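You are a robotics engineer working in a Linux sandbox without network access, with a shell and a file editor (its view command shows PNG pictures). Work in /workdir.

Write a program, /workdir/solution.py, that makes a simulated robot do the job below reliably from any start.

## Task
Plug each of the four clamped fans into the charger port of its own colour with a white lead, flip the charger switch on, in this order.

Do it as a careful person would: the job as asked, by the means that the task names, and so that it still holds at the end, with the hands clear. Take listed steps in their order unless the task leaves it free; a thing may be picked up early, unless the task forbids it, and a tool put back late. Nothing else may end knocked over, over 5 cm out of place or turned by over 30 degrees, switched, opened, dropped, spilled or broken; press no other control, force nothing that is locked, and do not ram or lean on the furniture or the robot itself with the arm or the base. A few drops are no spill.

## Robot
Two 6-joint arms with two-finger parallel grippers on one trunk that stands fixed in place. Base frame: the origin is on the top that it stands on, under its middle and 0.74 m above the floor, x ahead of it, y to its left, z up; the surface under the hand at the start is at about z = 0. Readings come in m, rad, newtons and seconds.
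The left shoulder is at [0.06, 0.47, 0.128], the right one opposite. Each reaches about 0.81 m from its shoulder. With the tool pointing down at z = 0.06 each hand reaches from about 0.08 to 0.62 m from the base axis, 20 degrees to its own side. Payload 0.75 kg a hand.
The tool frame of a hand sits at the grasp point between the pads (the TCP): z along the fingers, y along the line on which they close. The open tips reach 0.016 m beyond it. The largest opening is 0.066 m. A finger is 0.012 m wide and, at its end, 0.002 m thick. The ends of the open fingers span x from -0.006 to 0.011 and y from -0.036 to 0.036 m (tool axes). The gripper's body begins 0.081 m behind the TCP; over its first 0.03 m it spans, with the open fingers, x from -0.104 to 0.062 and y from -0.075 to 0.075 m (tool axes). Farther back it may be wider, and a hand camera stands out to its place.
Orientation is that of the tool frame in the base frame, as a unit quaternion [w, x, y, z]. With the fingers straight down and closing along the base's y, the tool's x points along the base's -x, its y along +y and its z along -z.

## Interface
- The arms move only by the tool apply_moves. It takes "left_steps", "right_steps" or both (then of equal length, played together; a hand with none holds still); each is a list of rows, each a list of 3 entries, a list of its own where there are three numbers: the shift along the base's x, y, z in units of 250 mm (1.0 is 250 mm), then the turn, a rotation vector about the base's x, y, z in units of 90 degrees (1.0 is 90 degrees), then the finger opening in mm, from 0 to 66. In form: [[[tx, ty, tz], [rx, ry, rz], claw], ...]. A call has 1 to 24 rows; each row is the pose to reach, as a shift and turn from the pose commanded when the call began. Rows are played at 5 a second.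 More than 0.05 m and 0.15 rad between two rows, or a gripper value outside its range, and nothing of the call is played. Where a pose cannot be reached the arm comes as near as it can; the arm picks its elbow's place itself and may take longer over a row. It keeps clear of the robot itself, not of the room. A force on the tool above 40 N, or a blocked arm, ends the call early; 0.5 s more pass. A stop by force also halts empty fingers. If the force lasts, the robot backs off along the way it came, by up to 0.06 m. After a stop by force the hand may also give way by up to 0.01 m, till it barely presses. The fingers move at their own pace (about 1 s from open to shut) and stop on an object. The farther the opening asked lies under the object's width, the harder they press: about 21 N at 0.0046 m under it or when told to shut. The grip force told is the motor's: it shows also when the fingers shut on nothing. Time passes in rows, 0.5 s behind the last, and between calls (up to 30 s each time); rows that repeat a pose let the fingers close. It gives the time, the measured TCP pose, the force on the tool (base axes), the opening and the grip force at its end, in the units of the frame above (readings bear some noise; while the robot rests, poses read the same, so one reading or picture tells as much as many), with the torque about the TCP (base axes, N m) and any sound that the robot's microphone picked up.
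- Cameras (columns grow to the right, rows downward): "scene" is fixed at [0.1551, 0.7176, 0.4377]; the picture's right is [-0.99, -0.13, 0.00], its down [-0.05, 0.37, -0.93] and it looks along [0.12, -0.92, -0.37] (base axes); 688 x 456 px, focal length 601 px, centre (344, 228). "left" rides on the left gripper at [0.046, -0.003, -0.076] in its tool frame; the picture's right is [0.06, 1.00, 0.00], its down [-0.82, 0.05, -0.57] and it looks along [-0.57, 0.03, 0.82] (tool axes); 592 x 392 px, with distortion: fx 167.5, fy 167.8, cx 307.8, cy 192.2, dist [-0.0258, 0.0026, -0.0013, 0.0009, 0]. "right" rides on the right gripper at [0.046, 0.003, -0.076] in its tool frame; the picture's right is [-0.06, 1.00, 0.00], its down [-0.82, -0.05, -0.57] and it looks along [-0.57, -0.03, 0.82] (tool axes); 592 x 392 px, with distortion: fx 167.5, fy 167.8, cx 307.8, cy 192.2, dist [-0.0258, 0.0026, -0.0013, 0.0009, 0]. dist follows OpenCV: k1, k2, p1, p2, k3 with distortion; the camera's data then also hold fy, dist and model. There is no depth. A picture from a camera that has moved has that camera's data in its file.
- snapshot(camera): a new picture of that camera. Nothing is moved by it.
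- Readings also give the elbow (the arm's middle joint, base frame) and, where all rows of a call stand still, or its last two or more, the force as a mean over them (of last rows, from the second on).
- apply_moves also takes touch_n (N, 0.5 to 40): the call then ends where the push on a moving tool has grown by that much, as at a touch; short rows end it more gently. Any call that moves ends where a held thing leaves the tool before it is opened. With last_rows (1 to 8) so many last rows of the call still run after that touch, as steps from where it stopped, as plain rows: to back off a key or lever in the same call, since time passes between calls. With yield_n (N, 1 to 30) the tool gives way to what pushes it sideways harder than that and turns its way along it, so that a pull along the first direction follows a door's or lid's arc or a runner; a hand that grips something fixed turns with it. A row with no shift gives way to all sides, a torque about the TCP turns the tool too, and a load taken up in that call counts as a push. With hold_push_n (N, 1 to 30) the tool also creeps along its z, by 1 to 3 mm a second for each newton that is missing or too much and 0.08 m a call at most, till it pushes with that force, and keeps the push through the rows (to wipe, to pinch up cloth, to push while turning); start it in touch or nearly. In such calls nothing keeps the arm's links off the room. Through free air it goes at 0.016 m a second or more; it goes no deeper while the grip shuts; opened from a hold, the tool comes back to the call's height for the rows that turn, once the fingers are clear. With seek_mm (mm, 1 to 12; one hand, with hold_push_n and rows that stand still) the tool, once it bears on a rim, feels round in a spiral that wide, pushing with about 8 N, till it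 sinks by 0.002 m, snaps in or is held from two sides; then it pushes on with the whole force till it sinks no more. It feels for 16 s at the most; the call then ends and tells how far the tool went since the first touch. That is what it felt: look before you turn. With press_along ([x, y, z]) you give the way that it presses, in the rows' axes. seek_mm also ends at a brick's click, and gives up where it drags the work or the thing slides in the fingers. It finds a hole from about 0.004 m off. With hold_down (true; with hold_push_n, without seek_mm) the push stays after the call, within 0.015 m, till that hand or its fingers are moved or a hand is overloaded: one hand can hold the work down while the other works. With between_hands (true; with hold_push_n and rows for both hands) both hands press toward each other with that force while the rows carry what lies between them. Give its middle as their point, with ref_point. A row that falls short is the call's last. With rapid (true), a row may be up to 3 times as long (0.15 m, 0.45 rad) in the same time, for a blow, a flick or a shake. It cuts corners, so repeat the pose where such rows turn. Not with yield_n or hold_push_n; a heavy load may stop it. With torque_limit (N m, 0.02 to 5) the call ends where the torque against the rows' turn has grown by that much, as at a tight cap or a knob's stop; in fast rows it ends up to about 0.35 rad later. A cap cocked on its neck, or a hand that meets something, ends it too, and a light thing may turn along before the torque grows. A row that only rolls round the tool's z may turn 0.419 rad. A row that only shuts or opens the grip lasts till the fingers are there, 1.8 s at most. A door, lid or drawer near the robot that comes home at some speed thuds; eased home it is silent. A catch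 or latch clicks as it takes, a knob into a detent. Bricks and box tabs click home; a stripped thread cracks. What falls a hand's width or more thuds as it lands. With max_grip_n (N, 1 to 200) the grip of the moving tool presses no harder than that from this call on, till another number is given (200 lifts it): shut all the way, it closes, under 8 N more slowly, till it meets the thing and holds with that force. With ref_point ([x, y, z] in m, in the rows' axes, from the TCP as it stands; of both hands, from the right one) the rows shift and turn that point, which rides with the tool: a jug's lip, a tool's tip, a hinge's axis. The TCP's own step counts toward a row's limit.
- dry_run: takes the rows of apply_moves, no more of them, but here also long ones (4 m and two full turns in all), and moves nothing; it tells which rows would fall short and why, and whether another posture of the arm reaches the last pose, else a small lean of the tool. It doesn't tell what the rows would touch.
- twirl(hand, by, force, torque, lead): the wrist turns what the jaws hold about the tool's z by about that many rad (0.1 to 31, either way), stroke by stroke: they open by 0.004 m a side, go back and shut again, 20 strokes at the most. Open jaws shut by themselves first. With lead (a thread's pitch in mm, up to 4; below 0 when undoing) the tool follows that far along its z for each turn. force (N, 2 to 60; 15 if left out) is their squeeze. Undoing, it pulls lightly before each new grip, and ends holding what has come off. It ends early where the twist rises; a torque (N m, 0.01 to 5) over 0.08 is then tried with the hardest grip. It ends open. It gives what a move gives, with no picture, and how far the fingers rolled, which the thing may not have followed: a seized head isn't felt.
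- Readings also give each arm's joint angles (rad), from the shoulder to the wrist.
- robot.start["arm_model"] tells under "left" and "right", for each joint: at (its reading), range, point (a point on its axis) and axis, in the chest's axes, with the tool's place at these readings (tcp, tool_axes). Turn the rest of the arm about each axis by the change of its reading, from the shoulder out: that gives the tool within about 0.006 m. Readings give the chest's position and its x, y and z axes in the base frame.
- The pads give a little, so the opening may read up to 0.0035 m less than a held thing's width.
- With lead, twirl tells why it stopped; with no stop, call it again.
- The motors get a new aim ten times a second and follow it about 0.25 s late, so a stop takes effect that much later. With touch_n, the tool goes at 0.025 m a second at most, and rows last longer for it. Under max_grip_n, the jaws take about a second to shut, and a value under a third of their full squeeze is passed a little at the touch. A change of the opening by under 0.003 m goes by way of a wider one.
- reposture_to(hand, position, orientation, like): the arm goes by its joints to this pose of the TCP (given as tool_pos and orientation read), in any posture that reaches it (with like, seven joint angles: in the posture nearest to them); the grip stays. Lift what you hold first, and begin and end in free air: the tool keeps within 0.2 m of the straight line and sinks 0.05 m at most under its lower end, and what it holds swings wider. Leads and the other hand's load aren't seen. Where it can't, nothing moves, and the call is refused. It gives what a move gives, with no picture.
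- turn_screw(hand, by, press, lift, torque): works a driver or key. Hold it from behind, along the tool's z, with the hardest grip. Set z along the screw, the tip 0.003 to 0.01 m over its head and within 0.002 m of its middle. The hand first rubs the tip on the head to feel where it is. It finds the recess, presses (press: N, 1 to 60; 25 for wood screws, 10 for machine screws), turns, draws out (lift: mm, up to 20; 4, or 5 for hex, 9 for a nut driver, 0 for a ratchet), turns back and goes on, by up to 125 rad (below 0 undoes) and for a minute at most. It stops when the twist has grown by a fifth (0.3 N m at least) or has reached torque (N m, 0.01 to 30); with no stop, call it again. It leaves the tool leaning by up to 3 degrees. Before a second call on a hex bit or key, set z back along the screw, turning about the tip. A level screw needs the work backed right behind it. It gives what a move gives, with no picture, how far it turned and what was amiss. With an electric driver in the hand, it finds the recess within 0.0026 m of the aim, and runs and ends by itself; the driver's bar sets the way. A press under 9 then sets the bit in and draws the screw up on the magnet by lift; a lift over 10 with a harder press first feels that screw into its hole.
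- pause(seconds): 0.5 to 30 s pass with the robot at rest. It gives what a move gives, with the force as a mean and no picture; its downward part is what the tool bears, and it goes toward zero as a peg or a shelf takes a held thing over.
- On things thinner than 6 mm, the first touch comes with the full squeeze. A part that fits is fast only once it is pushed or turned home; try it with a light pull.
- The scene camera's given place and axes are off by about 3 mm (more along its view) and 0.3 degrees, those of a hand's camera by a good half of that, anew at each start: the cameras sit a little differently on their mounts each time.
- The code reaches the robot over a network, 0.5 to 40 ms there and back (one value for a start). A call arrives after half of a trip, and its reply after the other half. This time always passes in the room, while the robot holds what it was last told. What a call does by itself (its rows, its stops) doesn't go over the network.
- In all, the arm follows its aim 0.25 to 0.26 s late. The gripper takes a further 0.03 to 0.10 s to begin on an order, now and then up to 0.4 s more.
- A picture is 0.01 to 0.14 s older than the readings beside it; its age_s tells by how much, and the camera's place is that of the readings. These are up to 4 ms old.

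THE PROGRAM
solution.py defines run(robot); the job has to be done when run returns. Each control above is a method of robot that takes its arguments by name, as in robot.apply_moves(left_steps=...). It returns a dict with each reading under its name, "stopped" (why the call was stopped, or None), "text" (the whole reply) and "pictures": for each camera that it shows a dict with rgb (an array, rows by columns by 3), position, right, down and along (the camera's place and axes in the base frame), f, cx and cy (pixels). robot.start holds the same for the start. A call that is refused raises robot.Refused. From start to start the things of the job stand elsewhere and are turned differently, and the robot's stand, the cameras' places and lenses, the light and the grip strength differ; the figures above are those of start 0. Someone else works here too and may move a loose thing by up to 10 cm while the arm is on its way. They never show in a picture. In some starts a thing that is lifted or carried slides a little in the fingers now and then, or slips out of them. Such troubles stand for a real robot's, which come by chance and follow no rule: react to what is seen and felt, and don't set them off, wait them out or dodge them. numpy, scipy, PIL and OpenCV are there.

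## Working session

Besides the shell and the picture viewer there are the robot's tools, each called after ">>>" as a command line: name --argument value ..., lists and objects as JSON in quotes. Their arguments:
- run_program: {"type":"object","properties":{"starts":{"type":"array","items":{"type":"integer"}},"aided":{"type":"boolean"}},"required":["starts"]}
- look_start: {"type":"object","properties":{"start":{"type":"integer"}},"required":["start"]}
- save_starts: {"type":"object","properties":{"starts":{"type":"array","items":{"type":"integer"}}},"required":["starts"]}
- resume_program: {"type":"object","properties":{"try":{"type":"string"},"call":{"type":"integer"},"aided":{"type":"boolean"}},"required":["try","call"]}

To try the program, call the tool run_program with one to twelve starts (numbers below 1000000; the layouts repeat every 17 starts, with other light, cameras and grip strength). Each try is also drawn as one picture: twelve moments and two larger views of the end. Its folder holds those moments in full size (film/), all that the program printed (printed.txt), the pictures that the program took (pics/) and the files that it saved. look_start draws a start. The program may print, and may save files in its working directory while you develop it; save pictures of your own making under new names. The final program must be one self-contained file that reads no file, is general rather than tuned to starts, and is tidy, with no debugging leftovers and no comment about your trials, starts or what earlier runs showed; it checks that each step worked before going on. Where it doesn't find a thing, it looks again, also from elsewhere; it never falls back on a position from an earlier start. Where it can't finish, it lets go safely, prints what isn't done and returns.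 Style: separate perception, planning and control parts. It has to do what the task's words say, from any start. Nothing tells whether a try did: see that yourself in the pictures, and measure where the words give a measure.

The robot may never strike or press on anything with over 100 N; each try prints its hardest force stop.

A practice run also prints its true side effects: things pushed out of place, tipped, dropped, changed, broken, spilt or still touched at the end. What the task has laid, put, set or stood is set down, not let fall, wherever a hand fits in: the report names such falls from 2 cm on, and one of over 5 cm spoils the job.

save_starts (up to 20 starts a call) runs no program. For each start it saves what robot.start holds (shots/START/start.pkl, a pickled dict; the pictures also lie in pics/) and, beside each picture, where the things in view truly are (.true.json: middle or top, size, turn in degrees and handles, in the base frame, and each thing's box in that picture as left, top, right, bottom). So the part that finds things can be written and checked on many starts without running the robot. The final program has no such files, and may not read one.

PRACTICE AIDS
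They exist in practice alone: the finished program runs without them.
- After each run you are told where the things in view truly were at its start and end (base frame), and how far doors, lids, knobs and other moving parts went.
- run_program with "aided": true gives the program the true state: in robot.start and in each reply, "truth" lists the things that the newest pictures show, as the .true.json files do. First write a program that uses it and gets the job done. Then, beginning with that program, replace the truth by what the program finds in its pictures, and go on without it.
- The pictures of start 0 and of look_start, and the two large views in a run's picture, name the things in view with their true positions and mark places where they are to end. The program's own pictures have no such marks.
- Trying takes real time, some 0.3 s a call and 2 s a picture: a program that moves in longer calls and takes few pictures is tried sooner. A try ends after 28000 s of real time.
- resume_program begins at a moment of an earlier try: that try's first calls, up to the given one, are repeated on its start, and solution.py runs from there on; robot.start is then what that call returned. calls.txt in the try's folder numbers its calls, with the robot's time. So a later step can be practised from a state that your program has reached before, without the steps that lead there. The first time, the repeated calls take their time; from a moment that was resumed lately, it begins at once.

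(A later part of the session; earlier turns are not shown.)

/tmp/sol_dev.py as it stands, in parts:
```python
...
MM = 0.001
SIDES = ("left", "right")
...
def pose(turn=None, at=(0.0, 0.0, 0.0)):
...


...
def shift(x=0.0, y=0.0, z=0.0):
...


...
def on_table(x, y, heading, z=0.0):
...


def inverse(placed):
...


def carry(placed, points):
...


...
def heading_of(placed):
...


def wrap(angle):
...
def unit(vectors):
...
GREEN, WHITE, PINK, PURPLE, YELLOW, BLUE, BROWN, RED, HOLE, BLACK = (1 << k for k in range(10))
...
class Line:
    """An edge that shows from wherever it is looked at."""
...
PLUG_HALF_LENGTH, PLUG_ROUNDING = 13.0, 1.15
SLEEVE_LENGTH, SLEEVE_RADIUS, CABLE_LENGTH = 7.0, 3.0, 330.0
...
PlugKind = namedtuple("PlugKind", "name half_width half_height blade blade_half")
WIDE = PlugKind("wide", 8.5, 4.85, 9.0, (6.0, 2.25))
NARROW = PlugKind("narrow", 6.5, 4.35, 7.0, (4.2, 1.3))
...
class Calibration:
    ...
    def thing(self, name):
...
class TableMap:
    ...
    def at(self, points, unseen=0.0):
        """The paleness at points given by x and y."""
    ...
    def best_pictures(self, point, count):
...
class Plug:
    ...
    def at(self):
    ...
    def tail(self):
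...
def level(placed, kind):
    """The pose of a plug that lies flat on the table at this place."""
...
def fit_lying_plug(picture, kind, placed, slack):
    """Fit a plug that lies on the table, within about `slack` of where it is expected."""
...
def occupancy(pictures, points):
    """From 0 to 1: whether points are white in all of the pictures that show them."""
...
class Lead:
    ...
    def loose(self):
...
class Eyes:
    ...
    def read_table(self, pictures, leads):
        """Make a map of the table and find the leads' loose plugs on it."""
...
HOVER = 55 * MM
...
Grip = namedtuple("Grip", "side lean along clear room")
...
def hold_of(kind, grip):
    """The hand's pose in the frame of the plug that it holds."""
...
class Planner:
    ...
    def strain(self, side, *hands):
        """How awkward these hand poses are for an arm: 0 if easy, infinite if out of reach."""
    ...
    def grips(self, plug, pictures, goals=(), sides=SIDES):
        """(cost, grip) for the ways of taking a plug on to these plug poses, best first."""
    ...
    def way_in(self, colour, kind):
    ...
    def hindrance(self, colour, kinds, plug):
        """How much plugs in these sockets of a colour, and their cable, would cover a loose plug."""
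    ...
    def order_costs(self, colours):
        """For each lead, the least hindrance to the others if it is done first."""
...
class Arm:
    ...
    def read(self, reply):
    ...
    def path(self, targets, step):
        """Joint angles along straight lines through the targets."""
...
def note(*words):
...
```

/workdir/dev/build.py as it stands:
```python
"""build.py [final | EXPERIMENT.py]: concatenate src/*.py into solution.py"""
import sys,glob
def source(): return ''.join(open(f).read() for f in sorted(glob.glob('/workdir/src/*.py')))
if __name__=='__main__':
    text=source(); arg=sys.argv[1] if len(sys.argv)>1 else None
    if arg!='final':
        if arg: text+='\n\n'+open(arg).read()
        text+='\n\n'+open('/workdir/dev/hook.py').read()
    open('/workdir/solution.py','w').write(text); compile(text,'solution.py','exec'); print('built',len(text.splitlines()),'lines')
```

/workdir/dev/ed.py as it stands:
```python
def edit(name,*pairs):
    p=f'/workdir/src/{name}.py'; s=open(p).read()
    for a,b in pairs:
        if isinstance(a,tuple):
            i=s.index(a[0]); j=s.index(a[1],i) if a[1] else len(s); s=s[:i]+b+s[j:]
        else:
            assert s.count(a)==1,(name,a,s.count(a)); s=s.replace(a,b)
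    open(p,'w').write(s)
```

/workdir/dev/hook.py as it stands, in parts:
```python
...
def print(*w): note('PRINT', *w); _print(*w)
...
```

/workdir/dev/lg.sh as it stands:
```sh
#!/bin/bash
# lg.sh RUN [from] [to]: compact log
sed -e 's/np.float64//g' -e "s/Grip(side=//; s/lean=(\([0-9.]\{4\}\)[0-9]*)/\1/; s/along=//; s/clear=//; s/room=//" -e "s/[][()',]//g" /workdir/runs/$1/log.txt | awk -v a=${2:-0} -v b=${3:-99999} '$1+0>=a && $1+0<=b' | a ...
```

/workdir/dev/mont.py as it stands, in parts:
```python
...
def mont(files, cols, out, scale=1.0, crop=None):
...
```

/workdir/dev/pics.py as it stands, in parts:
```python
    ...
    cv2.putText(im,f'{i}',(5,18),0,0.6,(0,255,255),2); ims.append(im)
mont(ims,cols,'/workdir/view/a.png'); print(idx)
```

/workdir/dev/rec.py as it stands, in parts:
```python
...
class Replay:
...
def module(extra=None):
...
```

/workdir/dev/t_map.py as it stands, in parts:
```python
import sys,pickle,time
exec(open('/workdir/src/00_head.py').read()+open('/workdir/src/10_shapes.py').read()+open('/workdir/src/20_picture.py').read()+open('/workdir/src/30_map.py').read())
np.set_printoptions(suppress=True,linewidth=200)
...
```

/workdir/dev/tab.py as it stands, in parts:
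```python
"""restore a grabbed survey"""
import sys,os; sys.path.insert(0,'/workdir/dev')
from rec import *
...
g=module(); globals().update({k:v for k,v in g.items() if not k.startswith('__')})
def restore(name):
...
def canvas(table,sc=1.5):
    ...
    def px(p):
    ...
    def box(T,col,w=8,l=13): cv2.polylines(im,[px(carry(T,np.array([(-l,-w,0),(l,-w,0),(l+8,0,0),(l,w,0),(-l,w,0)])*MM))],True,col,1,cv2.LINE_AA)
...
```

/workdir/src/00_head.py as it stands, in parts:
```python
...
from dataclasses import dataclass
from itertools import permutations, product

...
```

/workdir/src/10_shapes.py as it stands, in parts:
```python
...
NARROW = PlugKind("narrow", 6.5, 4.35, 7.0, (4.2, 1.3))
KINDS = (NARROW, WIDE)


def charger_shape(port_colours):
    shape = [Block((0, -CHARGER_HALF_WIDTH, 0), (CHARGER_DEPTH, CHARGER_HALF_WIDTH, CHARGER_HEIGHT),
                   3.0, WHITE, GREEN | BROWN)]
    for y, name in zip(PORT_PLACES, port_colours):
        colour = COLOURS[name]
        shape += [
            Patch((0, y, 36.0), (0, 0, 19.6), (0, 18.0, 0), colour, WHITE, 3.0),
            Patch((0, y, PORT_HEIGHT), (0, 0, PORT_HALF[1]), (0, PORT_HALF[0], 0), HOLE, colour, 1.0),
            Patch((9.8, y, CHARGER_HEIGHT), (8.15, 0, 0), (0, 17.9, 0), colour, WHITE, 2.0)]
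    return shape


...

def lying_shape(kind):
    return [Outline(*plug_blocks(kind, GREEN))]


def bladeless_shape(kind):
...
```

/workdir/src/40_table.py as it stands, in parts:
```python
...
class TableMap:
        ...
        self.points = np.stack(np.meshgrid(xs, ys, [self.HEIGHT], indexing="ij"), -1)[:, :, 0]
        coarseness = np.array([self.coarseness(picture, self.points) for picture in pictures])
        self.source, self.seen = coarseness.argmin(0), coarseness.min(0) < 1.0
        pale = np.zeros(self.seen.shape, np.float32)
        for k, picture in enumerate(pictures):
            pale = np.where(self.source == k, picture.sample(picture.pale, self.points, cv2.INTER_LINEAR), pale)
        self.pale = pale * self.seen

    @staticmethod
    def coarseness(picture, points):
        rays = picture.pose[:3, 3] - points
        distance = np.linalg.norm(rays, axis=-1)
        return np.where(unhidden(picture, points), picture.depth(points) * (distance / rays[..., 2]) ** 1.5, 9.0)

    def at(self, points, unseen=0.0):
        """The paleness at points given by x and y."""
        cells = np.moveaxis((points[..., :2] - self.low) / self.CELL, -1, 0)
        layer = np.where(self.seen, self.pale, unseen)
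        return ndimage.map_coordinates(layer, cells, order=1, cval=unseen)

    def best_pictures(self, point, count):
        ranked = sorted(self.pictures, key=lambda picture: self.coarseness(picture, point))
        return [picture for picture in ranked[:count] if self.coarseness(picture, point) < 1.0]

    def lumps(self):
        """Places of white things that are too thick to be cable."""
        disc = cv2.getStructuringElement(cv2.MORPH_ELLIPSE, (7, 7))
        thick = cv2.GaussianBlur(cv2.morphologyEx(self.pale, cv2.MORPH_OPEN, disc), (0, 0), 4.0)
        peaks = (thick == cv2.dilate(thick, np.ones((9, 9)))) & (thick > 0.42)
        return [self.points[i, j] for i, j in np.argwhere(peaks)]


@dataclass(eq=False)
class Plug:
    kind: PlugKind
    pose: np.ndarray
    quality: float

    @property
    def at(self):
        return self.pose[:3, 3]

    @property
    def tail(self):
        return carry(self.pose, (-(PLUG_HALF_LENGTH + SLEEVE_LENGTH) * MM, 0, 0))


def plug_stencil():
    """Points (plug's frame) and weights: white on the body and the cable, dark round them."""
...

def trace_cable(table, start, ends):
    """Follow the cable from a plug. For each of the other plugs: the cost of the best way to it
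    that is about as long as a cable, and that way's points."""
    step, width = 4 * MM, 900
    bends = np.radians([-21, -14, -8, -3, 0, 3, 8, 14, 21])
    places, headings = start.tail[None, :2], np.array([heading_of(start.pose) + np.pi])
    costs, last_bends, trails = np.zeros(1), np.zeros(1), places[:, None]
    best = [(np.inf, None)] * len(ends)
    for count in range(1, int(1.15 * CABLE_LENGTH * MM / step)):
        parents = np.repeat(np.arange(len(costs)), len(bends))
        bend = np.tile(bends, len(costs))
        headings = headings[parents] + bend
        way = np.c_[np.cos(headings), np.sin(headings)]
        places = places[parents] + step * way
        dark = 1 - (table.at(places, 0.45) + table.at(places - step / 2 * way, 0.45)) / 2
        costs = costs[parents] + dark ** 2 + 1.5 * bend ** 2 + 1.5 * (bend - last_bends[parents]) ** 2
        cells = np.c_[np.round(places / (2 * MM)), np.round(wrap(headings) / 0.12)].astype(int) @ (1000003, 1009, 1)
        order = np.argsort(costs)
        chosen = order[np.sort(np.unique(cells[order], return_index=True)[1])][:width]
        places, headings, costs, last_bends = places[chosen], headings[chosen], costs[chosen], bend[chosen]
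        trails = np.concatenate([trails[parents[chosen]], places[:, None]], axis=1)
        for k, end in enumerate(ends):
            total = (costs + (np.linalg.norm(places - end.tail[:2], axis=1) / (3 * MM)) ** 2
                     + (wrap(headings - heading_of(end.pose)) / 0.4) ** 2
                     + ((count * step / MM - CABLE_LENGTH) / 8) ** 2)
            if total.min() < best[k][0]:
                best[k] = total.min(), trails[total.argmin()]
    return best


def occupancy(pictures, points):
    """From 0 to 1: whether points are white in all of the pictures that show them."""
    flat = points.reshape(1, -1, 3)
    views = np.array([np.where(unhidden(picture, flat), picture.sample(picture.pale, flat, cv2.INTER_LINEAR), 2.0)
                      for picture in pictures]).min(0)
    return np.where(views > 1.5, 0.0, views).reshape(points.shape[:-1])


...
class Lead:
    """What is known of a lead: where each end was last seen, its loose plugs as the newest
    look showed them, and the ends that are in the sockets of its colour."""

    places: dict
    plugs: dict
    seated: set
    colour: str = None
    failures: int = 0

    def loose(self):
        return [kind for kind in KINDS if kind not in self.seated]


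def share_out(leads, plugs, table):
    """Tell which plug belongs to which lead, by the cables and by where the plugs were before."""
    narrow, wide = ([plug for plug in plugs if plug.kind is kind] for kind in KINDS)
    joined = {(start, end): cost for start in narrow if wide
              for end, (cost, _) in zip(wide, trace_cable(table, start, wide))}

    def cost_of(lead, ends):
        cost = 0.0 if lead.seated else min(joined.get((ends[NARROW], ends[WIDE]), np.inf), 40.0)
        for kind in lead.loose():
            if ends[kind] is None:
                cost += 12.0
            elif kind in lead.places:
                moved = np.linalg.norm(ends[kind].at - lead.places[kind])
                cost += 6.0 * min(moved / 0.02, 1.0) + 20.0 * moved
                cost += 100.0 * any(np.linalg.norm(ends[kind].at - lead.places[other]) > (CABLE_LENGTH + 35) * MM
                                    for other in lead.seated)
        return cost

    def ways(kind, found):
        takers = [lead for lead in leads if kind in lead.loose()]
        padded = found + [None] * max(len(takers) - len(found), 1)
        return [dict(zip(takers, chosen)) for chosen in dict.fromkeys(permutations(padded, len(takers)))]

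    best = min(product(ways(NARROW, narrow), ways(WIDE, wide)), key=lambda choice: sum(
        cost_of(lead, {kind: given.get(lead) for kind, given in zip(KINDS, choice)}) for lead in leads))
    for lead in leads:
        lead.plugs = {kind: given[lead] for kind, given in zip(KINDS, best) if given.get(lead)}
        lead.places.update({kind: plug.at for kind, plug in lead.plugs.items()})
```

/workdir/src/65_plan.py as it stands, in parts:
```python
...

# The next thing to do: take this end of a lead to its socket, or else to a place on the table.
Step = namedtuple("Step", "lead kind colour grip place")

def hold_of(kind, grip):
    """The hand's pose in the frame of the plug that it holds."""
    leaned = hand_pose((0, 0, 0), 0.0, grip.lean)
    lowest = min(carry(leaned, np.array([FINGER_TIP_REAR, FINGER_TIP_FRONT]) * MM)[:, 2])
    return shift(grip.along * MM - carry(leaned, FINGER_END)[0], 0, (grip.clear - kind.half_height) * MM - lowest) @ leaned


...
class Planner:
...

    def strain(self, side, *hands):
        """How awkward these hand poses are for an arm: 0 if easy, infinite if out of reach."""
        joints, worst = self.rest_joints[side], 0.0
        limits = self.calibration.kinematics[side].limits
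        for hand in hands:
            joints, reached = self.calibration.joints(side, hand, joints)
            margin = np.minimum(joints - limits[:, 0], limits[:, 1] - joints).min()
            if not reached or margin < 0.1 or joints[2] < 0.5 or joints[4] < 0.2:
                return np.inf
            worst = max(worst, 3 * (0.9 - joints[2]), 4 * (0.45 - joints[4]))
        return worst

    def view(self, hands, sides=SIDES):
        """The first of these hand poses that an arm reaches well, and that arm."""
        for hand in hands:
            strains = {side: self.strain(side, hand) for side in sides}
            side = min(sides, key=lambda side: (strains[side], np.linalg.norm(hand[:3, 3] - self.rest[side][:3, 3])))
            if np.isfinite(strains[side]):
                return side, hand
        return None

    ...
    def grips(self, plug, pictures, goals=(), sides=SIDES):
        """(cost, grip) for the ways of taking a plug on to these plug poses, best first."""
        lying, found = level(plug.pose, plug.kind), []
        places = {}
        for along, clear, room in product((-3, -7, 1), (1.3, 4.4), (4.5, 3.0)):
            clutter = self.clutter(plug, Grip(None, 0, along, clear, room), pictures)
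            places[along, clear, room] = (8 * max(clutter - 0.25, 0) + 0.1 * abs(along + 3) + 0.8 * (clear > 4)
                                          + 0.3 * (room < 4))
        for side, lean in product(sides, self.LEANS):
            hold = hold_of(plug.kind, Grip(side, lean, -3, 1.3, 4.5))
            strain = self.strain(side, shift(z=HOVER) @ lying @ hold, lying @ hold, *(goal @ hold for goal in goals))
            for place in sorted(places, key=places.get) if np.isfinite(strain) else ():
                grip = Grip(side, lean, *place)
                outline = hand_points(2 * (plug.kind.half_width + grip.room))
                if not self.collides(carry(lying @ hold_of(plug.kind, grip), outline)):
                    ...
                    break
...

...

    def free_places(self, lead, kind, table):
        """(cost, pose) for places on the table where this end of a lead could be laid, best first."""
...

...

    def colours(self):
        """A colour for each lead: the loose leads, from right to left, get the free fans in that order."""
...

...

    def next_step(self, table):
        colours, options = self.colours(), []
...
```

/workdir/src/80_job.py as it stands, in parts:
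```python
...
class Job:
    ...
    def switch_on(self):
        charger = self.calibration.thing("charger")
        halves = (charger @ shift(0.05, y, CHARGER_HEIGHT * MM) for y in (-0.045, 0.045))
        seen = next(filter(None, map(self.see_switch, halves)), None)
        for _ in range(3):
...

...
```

```bash
cd /workdir; export OMP_NUM_THREADS=1 OPENBLAS_NUM_THREADS=1; python - <<'E'
import sys; sys.path.insert(0,'dev')
from ed import edit
edit('10_shapes',
('''KINDS = (NARROW, WIDE)
''','''KINDS = (NARROW, WIDE)
# A short piece of cable is found and taken much like a plug.
CABLE = PlugKind("cable", 1.9, 1.9, 0.0, None)
'''),
('''def lying_shape(kind):
''','''def lying_shape(kind):
    if kind is CABLE:
        return [Line((-8, 0, 0), (8, 0, 0), (0, side, 0), WHITE, GREEN, kind.half_width) for side in (-1, 1)]
'''))
edit('40_table',
(('def trace_cable(','def occupancy('),'''# The likeliest ways of a cable: how long they are so far, their costs, last headings and points.
Trails = namedtuple("Trails", "length costs headings points")


def follow_cable(table, plug, length):
    """Follow the cable from a plug by a beam search; give the trails after each step."""
    step, width = 4 * MM, 900
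    bends = np.radians([-21, -14, -8, -3, 0, 3, 8, 14, 21])
    places, headings = plug.tail[None, :2], np.array([heading_of(plug.pose) + np.pi])
    costs, last_bends, points = np.zeros(1), np.zeros(1), places[:, None]
    for count in range(1, int(length / step)):
        parents = np.repeat(np.arange(len(costs)), len(bends))
        bend = np.tile(bends, len(costs))
        headings = headings[parents] + bend
        way = np.c_[np.cos(headings), np.sin(headings)]
        places = places[parents] + step * way
        dark = 1 - (table.at(places, 0.45) + table.at(places - step / 2 * way, 0.45)) / 2
        costs = costs[parents] + dark ** 2 + 1.5 * bend ** 2 + 1.5 * (bend - last_bends[parents]) ** 2
        cells = np.c_[np.round(places / (2 * MM)), np.round(wrap(headings) / 0.12)].astype(int) @ (1000003, 1009, 1)
        order = np.argsort(costs)
        chosen = order[np.sort(np.unique(cells[order], return_index=True)[1])][:width]
        places, headings, costs, last_bends = places[chosen], headings[chosen], costs[chosen], bend[chosen]
        points = np.concatenate([points[parents[chosen]], places[:, None]], axis=1)
        yield Trails(count * step, costs, headings, points)


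def joining_costs(table, start, ends):
    """For each of some plugs, the cost of the best way to it that is about as long as a cable."""
    best = np.full(len(ends), np.inf)
    for trails in follow_cable(table, start, 1.15 * CABLE_LENGTH * MM):
        for k, end in enumerate(ends):
            total = (trails.costs + (np.linalg.norm(trails.points[:, -1] - end.tail[:2], axis=1) / (3 * MM)) ** 2
                     + (wrap(trails.headings - heading_of(end.pose)) / 0.4) ** 2
                     + ((trails.length / MM - CABLE_LENGTH) / 8) ** 2)
            best[k] = min(best[k], total.min())
    return best


def cable_pieces(table, plug):
    """(distance along the cable, piece) for the pieces of a plug's cable that show well."""
    *_, trails = follow_cable(table, plug, 0.2)
    points = trails.points[0]
    for k in range(2, len(points) - 6, 3):
        way = points[k - 2] - points[k + 2]
        placed = on_table(*points[k], np.arctan2(way[1], way[0]))
        for picture in table.best_pictures(placed[:3, 3], 1):
            fit = fit_lying_plug(picture, CABLE, placed, 2.5 * MM)
            if fit.share > 0.6:
                yield trails.length * k / (len(points) - 1), Plug(CABLE, level(fit.pose, CABLE), fit.share)


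'''),
('''              for end, (cost, _) in zip(wide, trace_cable(table, start, wide))}''','''              for end, cost in zip(wide, joining_costs(table, start, wide))}'''))

edit('65_plan',
(('# The next thing to do','def hold_of'),'''# The next thing to do for one end of a lead: take its plug to its socket, or else take the plug
# or a piece of its cable to a place on the table.
Step = namedtuple("Step", "lead kind colour taken grip place")


'''),
('''    def strain(self, side, *hands):''','''    def strain(self, side, *hands, least_bend=0.75):'''),
('joints[2] < 0.5 or','joints[2] < least_bend or'),
('strains = {side: self.strain(side, hand) for','strains = {side: self.strain(side, hand, least_bend=0.5) for'),
('''        for along, clear, room in product((-3, -7, 1), (1.3, 4.4), (4.5, 3.0)):
            clutter = self.clutter(plug, Grip(None, 0, along, clear, room), pictures)
            places[along, clear, room] = (8 * max(clutter - 0.25, 0) + 0.1 * abs(along + 3) + 0.8 * (clear > 4)
                                          + 0.3 * (room < 4))
''','''        alongs, clears = ((-3,), (0.4,)) if plug.kind is CABLE else ((-3, -7, 1), (1.3, 4.4))
        for along, clear, room in product(alongs, clears, (4.5, 3.0)):
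            clutter = self.clutter(plug, Grip(None, 0, along, clear, room), pictures)
            places[along, clear, room] = (np.interp(clutter, (0.25, 0.55, 0.8), (0.0, 2.5, 12.0))
                                          + 0.1 * abs(along + 3) + 0.8 * (clear > 4) + 0.3 * (room < 4))
'''),
('''        charger = self.calibration.thing("charger")
        start, goal = inverse(charger) @ start, inverse(charger) @ goal
''','''        if kind is CABLE:
            return [shift(z=0.008) @ start, goal]
        charger = self.calibration.thing("charger")
        start, goal = inverse(charger) @ start, inverse(charger) @ goal
'''),
(('    def free_places(','    def colours('),'''    @staticmethod
    def litter(placed, pictures):
        """From 0 to 1: how much lies or hangs beside a place where a plug is to lie."""
        ys = np.arange(6, 21, 2)
        grid = np.stack(np.meshgrid(np.arange(-20, 21, 4), np.r_[-ys, ys], np.arange(3, 45, 4), indexing="ij"), -1) * MM
        taken = occupancy(pictures, carry(on_table(*placed[:2, 3], heading_of(placed)), grid))
        return float(np.sort(taken.max(2).ravel())[-10:].mean())

    def free_places(self, lead, kind, table):
        """(cost, pose) for places on the table where this end of a lead could be laid, best first."""
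        charger, found = self.calibration.thing("charger"), []
        patch = np.array([(x, y, 0) for x in range(-24, 25, 3) for y in range(-20, 21, 3)]) * MM
        other = lead.places[other_end(kind)]
        for x, y, heading in product(np.arange(-0.2, -0.06, 0.02), np.arange(-0.3, 0.31, 0.02), np.radians([-30, 0, 30])):
            placed = charger @ on_table(x, y, heading, kind.half_height * MM)
            behind = carry(placed, (-0.06, 0, 0))
            if np.linalg.norm(behind - other) < (CABLE_LENGTH - 90) * MM:
                clutter = table.at(carry(placed, patch), 0.3).mean()
                found.append((30 * clutter + 6 * np.linalg.norm(placed[:3, 3] - lead.places[kind]) + 0.3 * abs(heading), placed))
        return sorted(found, key=lambda option: option[0])

    def hand_over(self, lead, kind, colour, table):
        """The step that lays a plug where the arm that serves its socket can take it."""
        plug, least, step = lead.plugs[kind], np.inf, None
        holds = [(side, hold_of(kind, Grip(side, lean, -3, 1.3, 4.5))) for side, lean in product(SIDES, self.LEANS[:4])]
        holds = [(side, hold) for side, hold in holds
                 if np.isfinite(self.strain(side, *(goal @ hold for goal in self.way_in(colour, kind))))]
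        takers = {grip.side for _, grip in self.grips(plug, table.pictures)}
        for cost, place in self.free_places(lead, kind, table):
            if cost > least:
                break
            cost += 2 * min((self.strain(side, shift(z=HOVER) @ place @ hold) for side, hold in holds), default=np.inf)
            cost += 4 * self.litter(place, table.pictures) if cost < least else 0.0
            if cost < least:
                for more, grip in self.grips(plug, table.pictures, self.way_down(place), takers)[:1]:
                    if cost + more < least:
                        least, step = cost + more, Step(lead, kind, colour, plug, grip, place)
        return step

    def pulls(self, lead, kind, table):
        """(cost, piece of cable, place) for ways of dragging a plug on to free table, best first."""
        charger, plug, found = self.calibration.thing("charger"), lead.plugs[kind], []
        for distance, piece in cable_pieces(table, plug):
            length = distance + (PLUG_HALF_LENGTH + SLEEVE_LENGTH) * MM
            for aside, far in product((0.0, -0.5, 0.5, -1.0, 1.0), (0.04, 0.06, 0.08, 0.11)):
                place = shift(*carry(on_table(0, 0, heading_of(piece.pose) + aside), (-far, 0, 0))) @ piece.pose
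                spare = (CABLE_LENGTH - 40) * MM - distance - np.linalg.norm(place[:3, 3] - lead.places[other_end(kind)])
                toward = plug.at - place[:3, 3]
                if (lead.seated and spare < 0) or np.linalg.norm(toward) < length + 0.025:
                    continue
                landed = on_table(*(place[:3, 3] + length * unit(toward))[:2], np.arctan2(toward[1], toward[0]))
                local = inverse(charger) @ landed
                if -0.25 < local[0, 3] < -0.04:
                    passed = max(self.litter(shift(*part * (piece.at - place[:3, 3])) @ place, table.pictures) for part in (0.0, 0.5))
                    found.append((6 * self.litter(landed, table.pictures) + 1.5 * passed + 8 * (distance + far)
                                  + 0.6 * abs(aside) + heading_of(local) ** 2, piece, place))
        return sorted(found, key=lambda option: option[0])

    def drag_free(self, lead, kind, colour, table):
        """The step that drags a plug by its cable from where it can't be taken."""
        least, step = np.inf, None
        for cost, piece, place in self.pulls(lead, kind, table)[:40]:
            if cost > least:
                break
            turn = on_table(0, 0, np.pi * (piece.pose[0, 0] < 0))
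            piece, place = Plug(CABLE, piece.pose @ turn, piece.quality), place @ turn
            for more, grip in self.grips(piece, table.pictures, self.way_down(place))[:1]:
                if cost + more < least:
                    least, step = cost + more, Step(lead, kind, colour, piece, grip, place)
        note(" pull", least)
        return step

'''),
('''    @staticmethod
    def litter''','''    @staticmethod
    def way_down(place):
        return shift(z=HOVER) @ place, place

    @staticmethod
    def litter'''),
(('    def next_step(',None),'''    def ways_on(self, lead, kind, colour, table):
        """(cost, function that gives a step or None) for the ways of getting on with a loose plug."""
        plug, ways = lead.plugs[kind], []
        for cost, grip in self.grips(plug, table.pictures, self.way_in(colour, kind))[:1]:
            ways.append((cost, partial(Step, lead, kind, colour, plug, grip, None)))
        for cost, _ in self.grips(plug, table.pictures)[:1]:
            ways.append((cost + 2.5 + 2.0 * lead.shifts, partial(self.hand_over, lead, kind, colour, table)))
        return ways + [(4.0 + 3.0 * lead.shifts, partial(self.drag_free, lead, kind, colour, table))]

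    def next_step(self, table):
        colours, options = self.colours(), []
        for lead, cost in self.order_costs(colours).items():
            cost += 1.5 * lead.failures - 6.0 * len(lead.seated) + 5.0 * (len(lead.plugs) < len(lead.loose()))
            for kind, plug in lead.plugs.items():
                own = sum(self.hindrance(colours[lead], (kind,), other) for other in lead.plugs.values() if other is not plug)
                options += [(cost + own + 0.7 * (kind is WIDE) + more, plan)
                            for more, plan in self.ways_on(lead, kind, colours[lead], table)]
        return next(filter(None, (plan() for _, plan in sorted(options, key=lambda option: option[0]))), None)
'''))
edit('00_head',('from itertools','from functools import partial\nfrom itertools'))
edit('10_shapes',('''def charger_shape(''','''def other_end(kind):
    return WIDE if kind is NARROW else NARROW


def charger_shape('''))
edit('40_table',('    failures: int = 0\n','    failures: int = 0\n    shifts: int = 0\n'))
E
cat > dev/t_tab.py <<'E'
"""t_tab.py names...: read the table, plan the next step, draw"""
import sys,time; sys.path.insert(0,'/workdir/dev')
from tab import *
g['note']=print
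ims=[]
for name in sys.argv[1:]:
    t=time.time(); eyes,pics,leads,planner=restore(name); table=eyes.read_table(pics,leads); t1=time.time()
    step=planner.next_step(table); im,px,box=canvas(table,float(os.environ.get('S',1.0)))
    for lead,col in zip(leads,((0,0,255),(255,0,255),(0,255,255),(255,128,0))):
        for p in lead.plugs.values():
            box(p.pose,col,p.kind.half_width+3); cv2.putText(im,f'{p.kind.name[0]}{p.quality:.2f}',tuple(px(p.at)+(10,-14)),0,0.4,col,1)
    if step:
        box(step.taken.pose,(0,255,0),12,6)
        if step.place is not None: box(step.place,(255,255,0),12,6)
    print(name,round(t1-t,1),round(time.time()-t1,1),step and (step.colour,step.kind.name,step.taken.kind.name,tuple(step.grip),step.place is not None))
    cv2.putText(im,name,(5,15),0,0.5,(0,255,255),1); ims.append(im)
mont(ims,2,'/workdir/view/a.png')
E
python dev/t_tab.py 013_start4_228 013_start4_363 013_start2_150 013_start2_163 013_start2_283 013_start2_362 013_start5_108 013_start5_165
```

```text
 pull 2.994479349409045
013_start4_228 3.7 2.8 ('yellow', 'wide', 'cable', ('left', np.float64(0.20943951023931956), -3, 0.4, 4.5), True)
 pull 22.61058444882508
013_start4_363 2.2 3.5 ('pink', 'wide', 'cable', ('right', np.float64(0.20943951023931956), -3, 0.4, 4.5), True)
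013_start2_150 4.7 2.2 ('blue', 'wide', 'wide', ('right', np.float64(0.20943951023931956), -3, 4.4, 4.5), False)
 pull 2.081008124178946
013_start2_163 9.6 6.3 ('yellow', 'narrow', 'cable', ('left', np.float64(0.20943951023931956), -3, 0.4, 4.5), True)
 pull 2.193555748837161
013_start2_283 2.3 5.9 ('purple', 'wide', 'cable', ('left', np.float64(0.20943951023931956), -3, 0.4, 4.5), True)
 pull 2.1226034871154753
013_start2_362 2.0 3.6 ('purple', 'wide', 'cable', ('left', np.float64(0.20943951023931956), -3, 0.4, 3.0), True)
013_start5_108 3.8 2.2 ('purple', 'narrow', 'narrow', ('left', np.float64(0.20943951023931956), -3, 1.3, 4.5), False)
 pull 4.192000040680586
013_start5_165 3.3 6.4 ('purple', 'wide', 'cable', ('left', np.float64(0.20943951023931956), -3, 0.4, 4.5), True)
```

View /workdir/view/a.png

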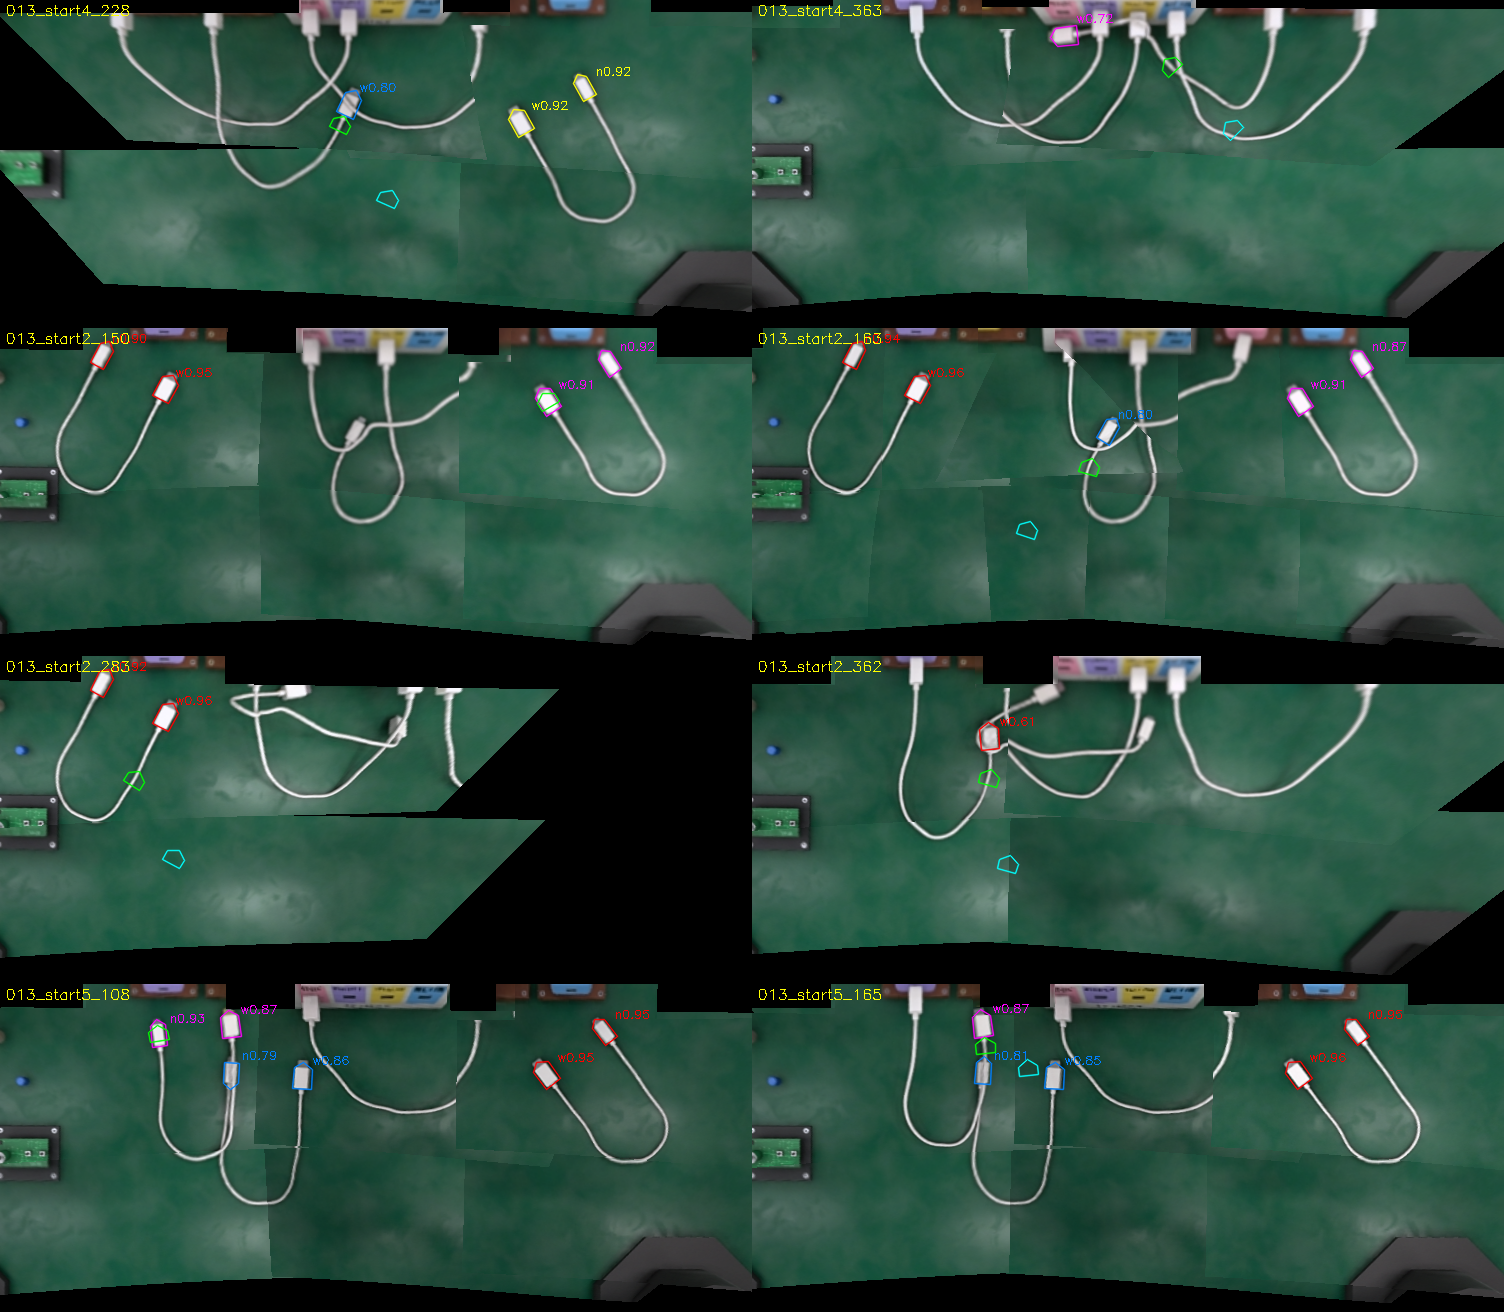

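```bash
cd /workdir; export OMP_NUM_THREADS=1 OPENBLAS_NUM_THREADS=1; cat > /tmp/t.py <<'E'
import sys,time; sys.path.insert(0,'/workdir/dev')
from tab import *
eyes,pics,leads,planner=restore('013_start2_283'); table=eyes.read_table(pics,leads)
lead=leads[0]; kind=WIDE; plug=lead.plugs[kind]
print(planner.grips(plug,pics)[:3]); print(planner.ways_on(lead,kind,'purple',table)[0][0], [w[0] for w in planner.ways_on(lead,NARROW,'purple',table)])
print(planner.hand_over(lead,kind,'purple',table))
eyes,pics,leads,planner=restore('013_start4_363'); table=eyes.read_table(pics,leads)
lead=[l for l in leads if l.plugs][0]; plug=lead.plugs[WIDE]
im,px,box=canvas(table,2.0)
*_,tr=follow_cable(table,plug,0.25); cv2.polylines(im,[px(tr.points[0])],False,(0,0,255),1)
for d,p in cable_pieces(table,plug):
    box(p.pose,(0,255,0),4,4); print(round(d,3),p.at.round(3),round(p.quality,2),[round(c,1) for c,_ in planner.grips(p,pics)[:1]])
for c,p,pl in planner.pulls(lead,WIDE,table)[:10]: print(round(c,1),p.at.round(3),pl[:3,3].round(3))
cv2.imwrite('/workdir/view/a.png',im)
E
python /tmp/t.py
```

```text
[(np.float64(8.13468277454376), Grip(side='left', lean=np.float64(0.20943951023931956), along=1, clear=1.3, room=4.5)), (np.float64(8.34412228478308), Grip(side='left', lean=np.float64(0.3490658503988659), along=1, clear=1.3, room=4.5)), (np.float64(8.34412228478308), Grip(side='left', lean=np.float64(0.06981317007977318), along=1, clear=1.3, room=4.5))]
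10.63468277454376 [np.float64(12.0), np.float64(14.5), 4.0]
Step(lead=Lead(places={PlugKind(name='narrow', half_width=6.5, half_height=4.35, blade=7.0, blade_half=(4.2, 1.3)): array([0.43845767, 0.24772714, 0.00428901]), PlugKind(name='wide', half_width=8.5, half_height=4.85, blade=9.0, blade_half=(6.0, 2.25)): array([0.39647252, 0.16811655, 0.00484184])}, plugs={PlugKind(name='narrow', half_width=6.5, half_height=4.35, blade=7.0, blade_half=(4.2, 1.3)): Plug(kind=PlugKind(name='narrow', half_width=6.5, half_height=4.35, blade=7.0, blade_half=(4.2, 1.3)), pose=array([[ 0.8807455 ,  0.47356026, -0.00529626,  0.43845767],
       [-0.47358986,  0.88069295, -0.00962119,  0.24772714],
       [ 0.00010817,  0.01098207,  0.99993969,  0.00428901],
       [ 0.        ,  0.        ,  0.        ,  1.        ]]), quality=np.float64(0.9184703115422597)), PlugKind(name='wide', half_width=8.5, half_height=4.85, blade=9.0, blade_half=(6.0, 2.25)): Plug(kind=PlugKind(name='wide', half_width=8.5, half_height=4.85, blade=9.0, blade_half=(6.0, 2.25)), pose=array([[ 0.88394872,  0.4674828 ,  0.00972117,  0.39647252],
       [-0.46758382,  0.88376606,  0.0179699 ,  0.16811655],
       [-0.00019062, -0.02042993,  0.99979127,  0.00484184],
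       [ 0.        ,  0.        ,  0.        ,  1.        ]]), quality=np.float64(0.9561332799218841))}, seated=set(), colour=None, failures=0, shifts=0), kind=PlugKind(name='wide', half_width=8.5, half_height=4.85, blade=9.0, blade_half=(6.0, 2.25)), colour='purple', taken=Plug(kind=PlugKind(name='wide', half_width=8.5, half_height=4.85, blade=9.0, blade_half=(6.0, 2.25)), pose=array([[ 0.88394872,  0.4674828 ,  0.00972117,  0.39647252],
       [-0.46758382,  0.88376606,  0.0179699 ,  0.16811655],
       [-0.00019062, -0.02042993,  0.99979127,  0.00484184],
       [ 0.        ,  0.        ,  0.        ,  1.        ]]), quality=np.float64(0.9561332799218841)), grip=Grip(side='left', lean=np.float64(0.20943951023931956), along=1, clear=1.3, room=4.5), place=array([[ 0.87277767, -0.48811796,  0.        ,  0.3667944 ],
       [ 0.48811796,  0.87277767,  0.        ,  0.09601188],
       [ 0.        ,  0.        ,  1.        ,  0.00485   ],
       [ 0.        ,  0.        ,  0.        ,  1.        ]]))
0.104 [ 0.423 -0.077  0.002] 0.77 []
0.116 [ 0.413 -0.083  0.002] 0.85 []
0.128 [ 0.403 -0.09   0.002] 0.86 [np.float64(13.4)]
0.14 [ 0.395 -0.098  0.002] 0.71 [np.float64(12.0)]
10.0 [ 0.423 -0.077  0.002] [ 0.314 -0.088  0.002]
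10.1 [ 0.413 -0.083  0.002] [ 0.303 -0.093  0.002]
10.3 [ 0.423 -0.077  0.002] [ 0.333 -0.139  0.002]
10.3 [ 0.413 -0.083  0.002] [ 0.322 -0.144  0.002]
10.5 [ 0.403 -0.09   0.002] [ 0.319 -0.161  0.002]
10.6 [ 0.395 -0.098  0.002] [ 0.316 -0.175  0.002]
11.2 [ 0.413 -0.083  0.002] [ 0.362 -0.181  0.002]
11.2 [ 0.423 -0.077  0.002] [ 0.373 -0.175  0.002]
11.3 [ 0.403 -0.09   0.002] [ 0.364 -0.193  0.002]
11.4 [ 0.395 -0.098  0.002] [ 0.362 -0.203  0.002]
```

View /workdir/view/a.png

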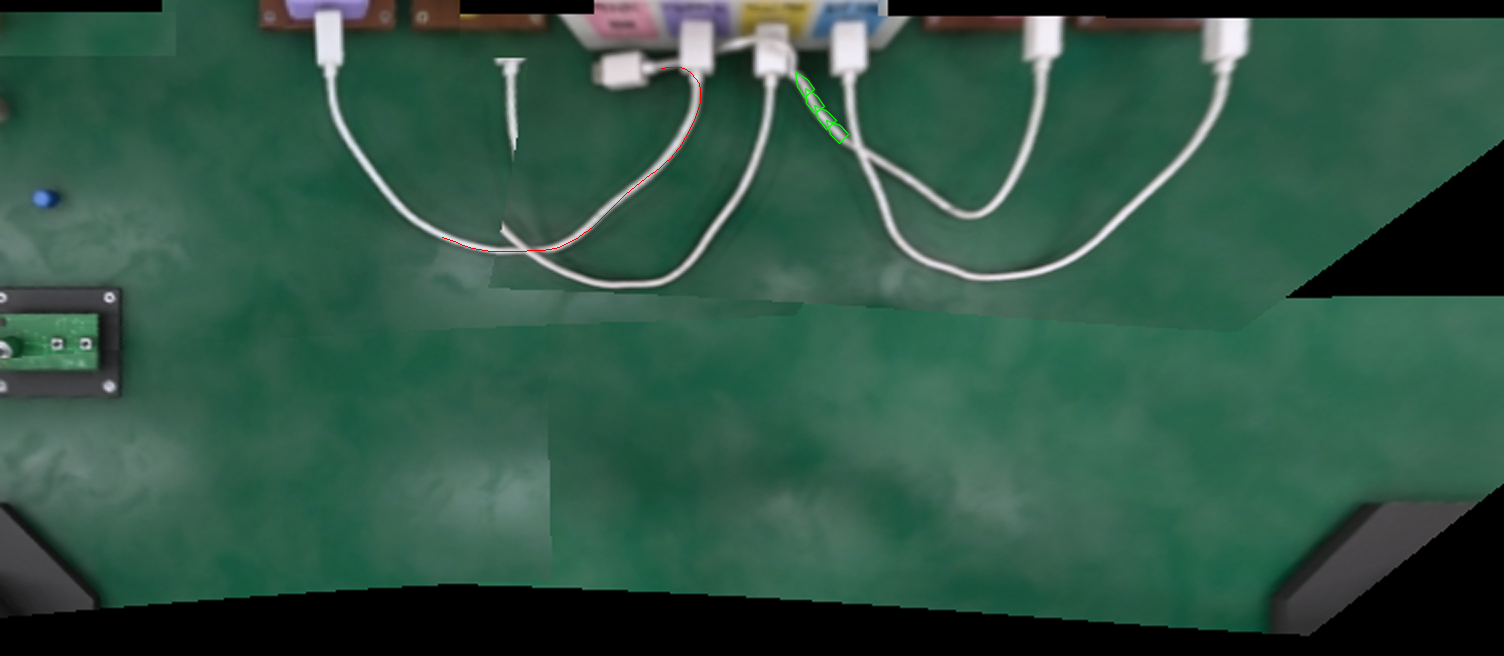

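```bash
cd /workdir; export OMP_NUM_THREADS=1 OPENBLAS_NUM_THREADS=1; cat > /tmp/t2.py <<'E'
import sys,os; sys.path.insert(0,'/workdir/dev')
import glob,build
build.source=lambda: ''.join(open(f).read() for f in sorted(glob.glob('/workdir/bak/src_013/*.py')))
from rec import *
for run in sys.argv[1:]:
    g=module(); rb=Replay(run); old=g['Job'].find_again
    def new(s,arm,plug,slack):
        pic,p=old(s,arm,plug,slack)
        if slack>0.004:
            r=g['fit_lying_plug'](pic,p.kind,p.pose@g['on_table'](0,0,np.pi),0.003); o=g['fit_lying_plug'](pic,g['WIDE'] if p.kind is g['NARROW'] else g['NARROW'],p.pose,0.003)
            print(run,rb.n,p.kind.name,round(p.quality,2),'rev',round(r.share,2),'other',round(o.share,2),flush=True)
        return pic,p
    g['Job'].find_again=new
    try: g['run'](rb)
    except End as e: print(run,e)
E
(python /tmp/t2.py 013_start2 013_start4 > /tmp/g1.txt 2>&1 &  python /tmp/t2.py 013_start5 013_start7 013_start3 > /tmp/g2.txt 2>&1; wait); cat /tmp/g1.txt /tmp/g2.txt | grep rev | awk '{printf "%s %s %s %s %s | ", $2,$3,$4,$6,$8; if (NR%4==0) print ""}'; W=250 dev/lg.sh 013_start3 60 100
```

```text
29 narrow 0.88 0.66 0.41 | 68 wide 0.75 0.63 0.31 | 109 wide 0.7 0.53 0.43 | 166 narrow 0.77 0.64 0.44 | 
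203 wide 0.79 0.55 0.32 | 252 narrow 0.8 0.72 0.42 | 285 wide 0.96 0.66 0.28 | 312 narrow 0.93 0.77 0.43 | 
364 wide 0.61 0.5 0.34 | 29 narrow 0.88 0.66 0.37 | 69 wide 0.84 0.74 0.18 | 110 narrow 0.96 0.74 0.37 | 
151 wide 0.94 0.67 0.49 | 194 narrow 0.93 0.78 0.35 | 230 wide 0.77 0.54 0.3 | 269 wide 0.82 0.67 0.42 | 
300 narrow 0.91 0.66 0.35 | 29 narrow 0.96 0.75 0.39 | 69 wide 0.76 0.68 0.41 | 110 narrow 0.94 0.72 0.31 | 
168 wide 0.77 0.67 0.39 | 30 narrow 0.89 0.76 0.38 | 85 wide 0.9 0.65 0.44 | 140 wide 0.94 0.65 0.39 | 
198 narrow 0.96 0.74 0.37 | 234 narrow 0.88 0.68 0.33 | 271 wide 0.92 0.65 0.45 | 310 wide 0.87 0.64 0.4 | 
341 narrow 0.9 0.68 0.35 | 30 narrow 0.94 0.79 0.38 | 84 wide 0.85 0.62 0.33 | 125 narrow 0.9 0.69 0.4 | 
165 wide 0.83 0.6 0.39 | 219 narrow 0.94 0.73 0.39 | 271 wide 0.71 0.55 0.47 | 301 wide 0.84 0.58 0.38 | 
338 narrow 0.5 0.39 0.38 | 381 wide 0.84 0.65 0.47 | 68 survey None {n: 0.28 0.157 13 0.97} None {n: 0.395 -0.232 30 0.89 w: 0.351 -0.155 30 0.87} None {n: 0.285 -0.246 -3 0.88 w: 0.291 -0.157 -4 0.74} yellow narrow {w: 0.397 -0.04 -17 0.92}
81 survey None {n: 0.28 0.157 13 0.96 w: 0.299 0.061 10 0.74} None {n: 0.396 -0.232 30 0.93 w: 0.351 -0.154 31 0.9} None {n: 0.284 -0.246 -2 0.91 w: 0.291 -0.156 -4 0.88} yellow narrow {w: 0.397 -0.04 -17 0.96}
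81 STEP yellow wide right 0.20 -3 1.3 4.5 None
84 fit 0.85 -0.1 -0. 0.5 -11.7 22. -3.5
84 grip 0.0 right 0.20 -3 1.3 4.5
86 fit 0.88 -0.3 -0. 0.3 -2.1 7.1 -1.1
89 down -0.3 0.8 0.4 1.3 3. 4.4
90 shut 0.0158 -0.1 1.9 7.8
91 held 0.79 0.3 -0. -39.7 175 broad 0.79 0.4 -0.1 -45.9
92 carried 0.0158 1.2 2. 4. None
94 held 0.85 -0. 0.1 2.5 224 broad 0.85 -0.1 0.2 6.1
97 held 0.94 -0.1 0.1 1.9 257 broad 0.94 -0.1 0.2 6.4
99 aim 0 0 -1.7 -0. -0.8
100 push 0.0/1.5
```

```bash
cd /workdir; export OMP_NUM_THREADS=1 OPENBLAS_NUM_THREADS=1; W=300 dev/lg.sh 013_start3 265 355; python dev/pics.py 013_start3 "[271,273,301,303,338,340,346]" 3 0.85
```

```text
269 survey purple narrow {w: 0.316 0.022 -7 0.8} pink wide narrow {} None {n: 0.334 -0.142 26 0.63 w: 0.329 -0.121 -4 0.62} yellow wide narrow {}
269 STEP purple wide right 0.20 -3 1.3 4.5 None
271 fit 0.71 -1.1 -0.5 0.9 -19.1 3.2 11. 
271 grip 0.0 right 0.20 -3 1.3 4.5
273 fit 0.69 -1.2 0.1 0.3 4. 2.6 2.6
280 unsettled -1.2 -2.3 -6.5 -3.6 -8.9 22.3
280 down -1.2 -2.3 -6.5 -3.6 -8.9 22.3
281 shut 0.0206 -3.1 -9.6 22.1
281 PRINT Trying again: the fingers shut to 20.6 mm which is not the wide plug
298 survey purple narrow {w: 0.322 0.019 -46 0.86} pink wide narrow {} None {n: 0.334 -0.142 26 0.61 w: 0.329 -0.121 -4 0.63} yellow wide narrow {}
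298 STEP purple wide right 0.06 -3 1.3 4.5 None
301 fit 0.84 -0.3 -0.2 0.7 -7.2 43.3 9.7
301 grip 0.34 right 0.06 -3 1.3 4.5
303 fit 0.9 0. 0.1 -0. -1.1 5.1 -9.2
307 down -0.5 -1.2 -0.5 2.2 4.1 2.7
308 shut 0.0158 -0.4 1. 4. 
309 held 0.82 0.8 0.1 -23.2 154 broad 0.82 0.7 0.3 -18.4
310 carried 0.0158 0.6 2.9 1.7 None
312 held 0.93 -0. 0.2 -12.3 224 broad 0.93 -0.2 0.4 -1.9
315 held 0.93 -0.1 0.1 1.9 206 broad 0.93 -0.2 0.3 10.2
318 aim 0 0 -2.1 -0.9 0.7
319 push 0.5/16.7 | 1.5/19.4 | 3.9/24.3 | 4.3/27.1 | 8.8/17.2 SNAP
327 seat purple wide 0.84 -0.1 0.4 0.3 -4.8 18.7 4.6
336 survey purple wide narrow {} pink wide narrow {} None {n: 0.334 -0.142 25 0.61 w: 0.329 -0.121 -4 0.64} yellow wide narrow {}
336 STEP blue narrow right 0.20 -3 1.3 4.5 None
338 fit 0.5 -1.4 0.8 0. 0.6 3.1 -31.9
338 grip 6.0 right 0.20 -3 1.3 4.5
340 fit 0.46 -0.4 0. 0.2 13.3 -0.6 -4. 
344 down -1.1 0.5 0.4 -1.4 -2.3 10.7
345 shut 0.0121 -0.6 -1.7 14.7
346 held 0.51 0.3 0.2 -12.1 143 broad 0.8 1.9 2.3 -13.8
346 slid 0.87 2.7 -0. 1.8 1.1 7.8 18.4
347 carried 0.012 -3.7 -1.7 2.3 None
349 held 0.89 -0.2 0.1 25.3 190 broad 0.89 -0.4 0.4 35.1
352 held 0.92 -0.4 -0. 63.1 168 broad 0.9 -0.4 0.1 68.2
354 aim 0 0 -2.6 0.1 -0.6
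355 push 0.3/1.7
[271, 273, 301, 303, 338, 340, 346]
```

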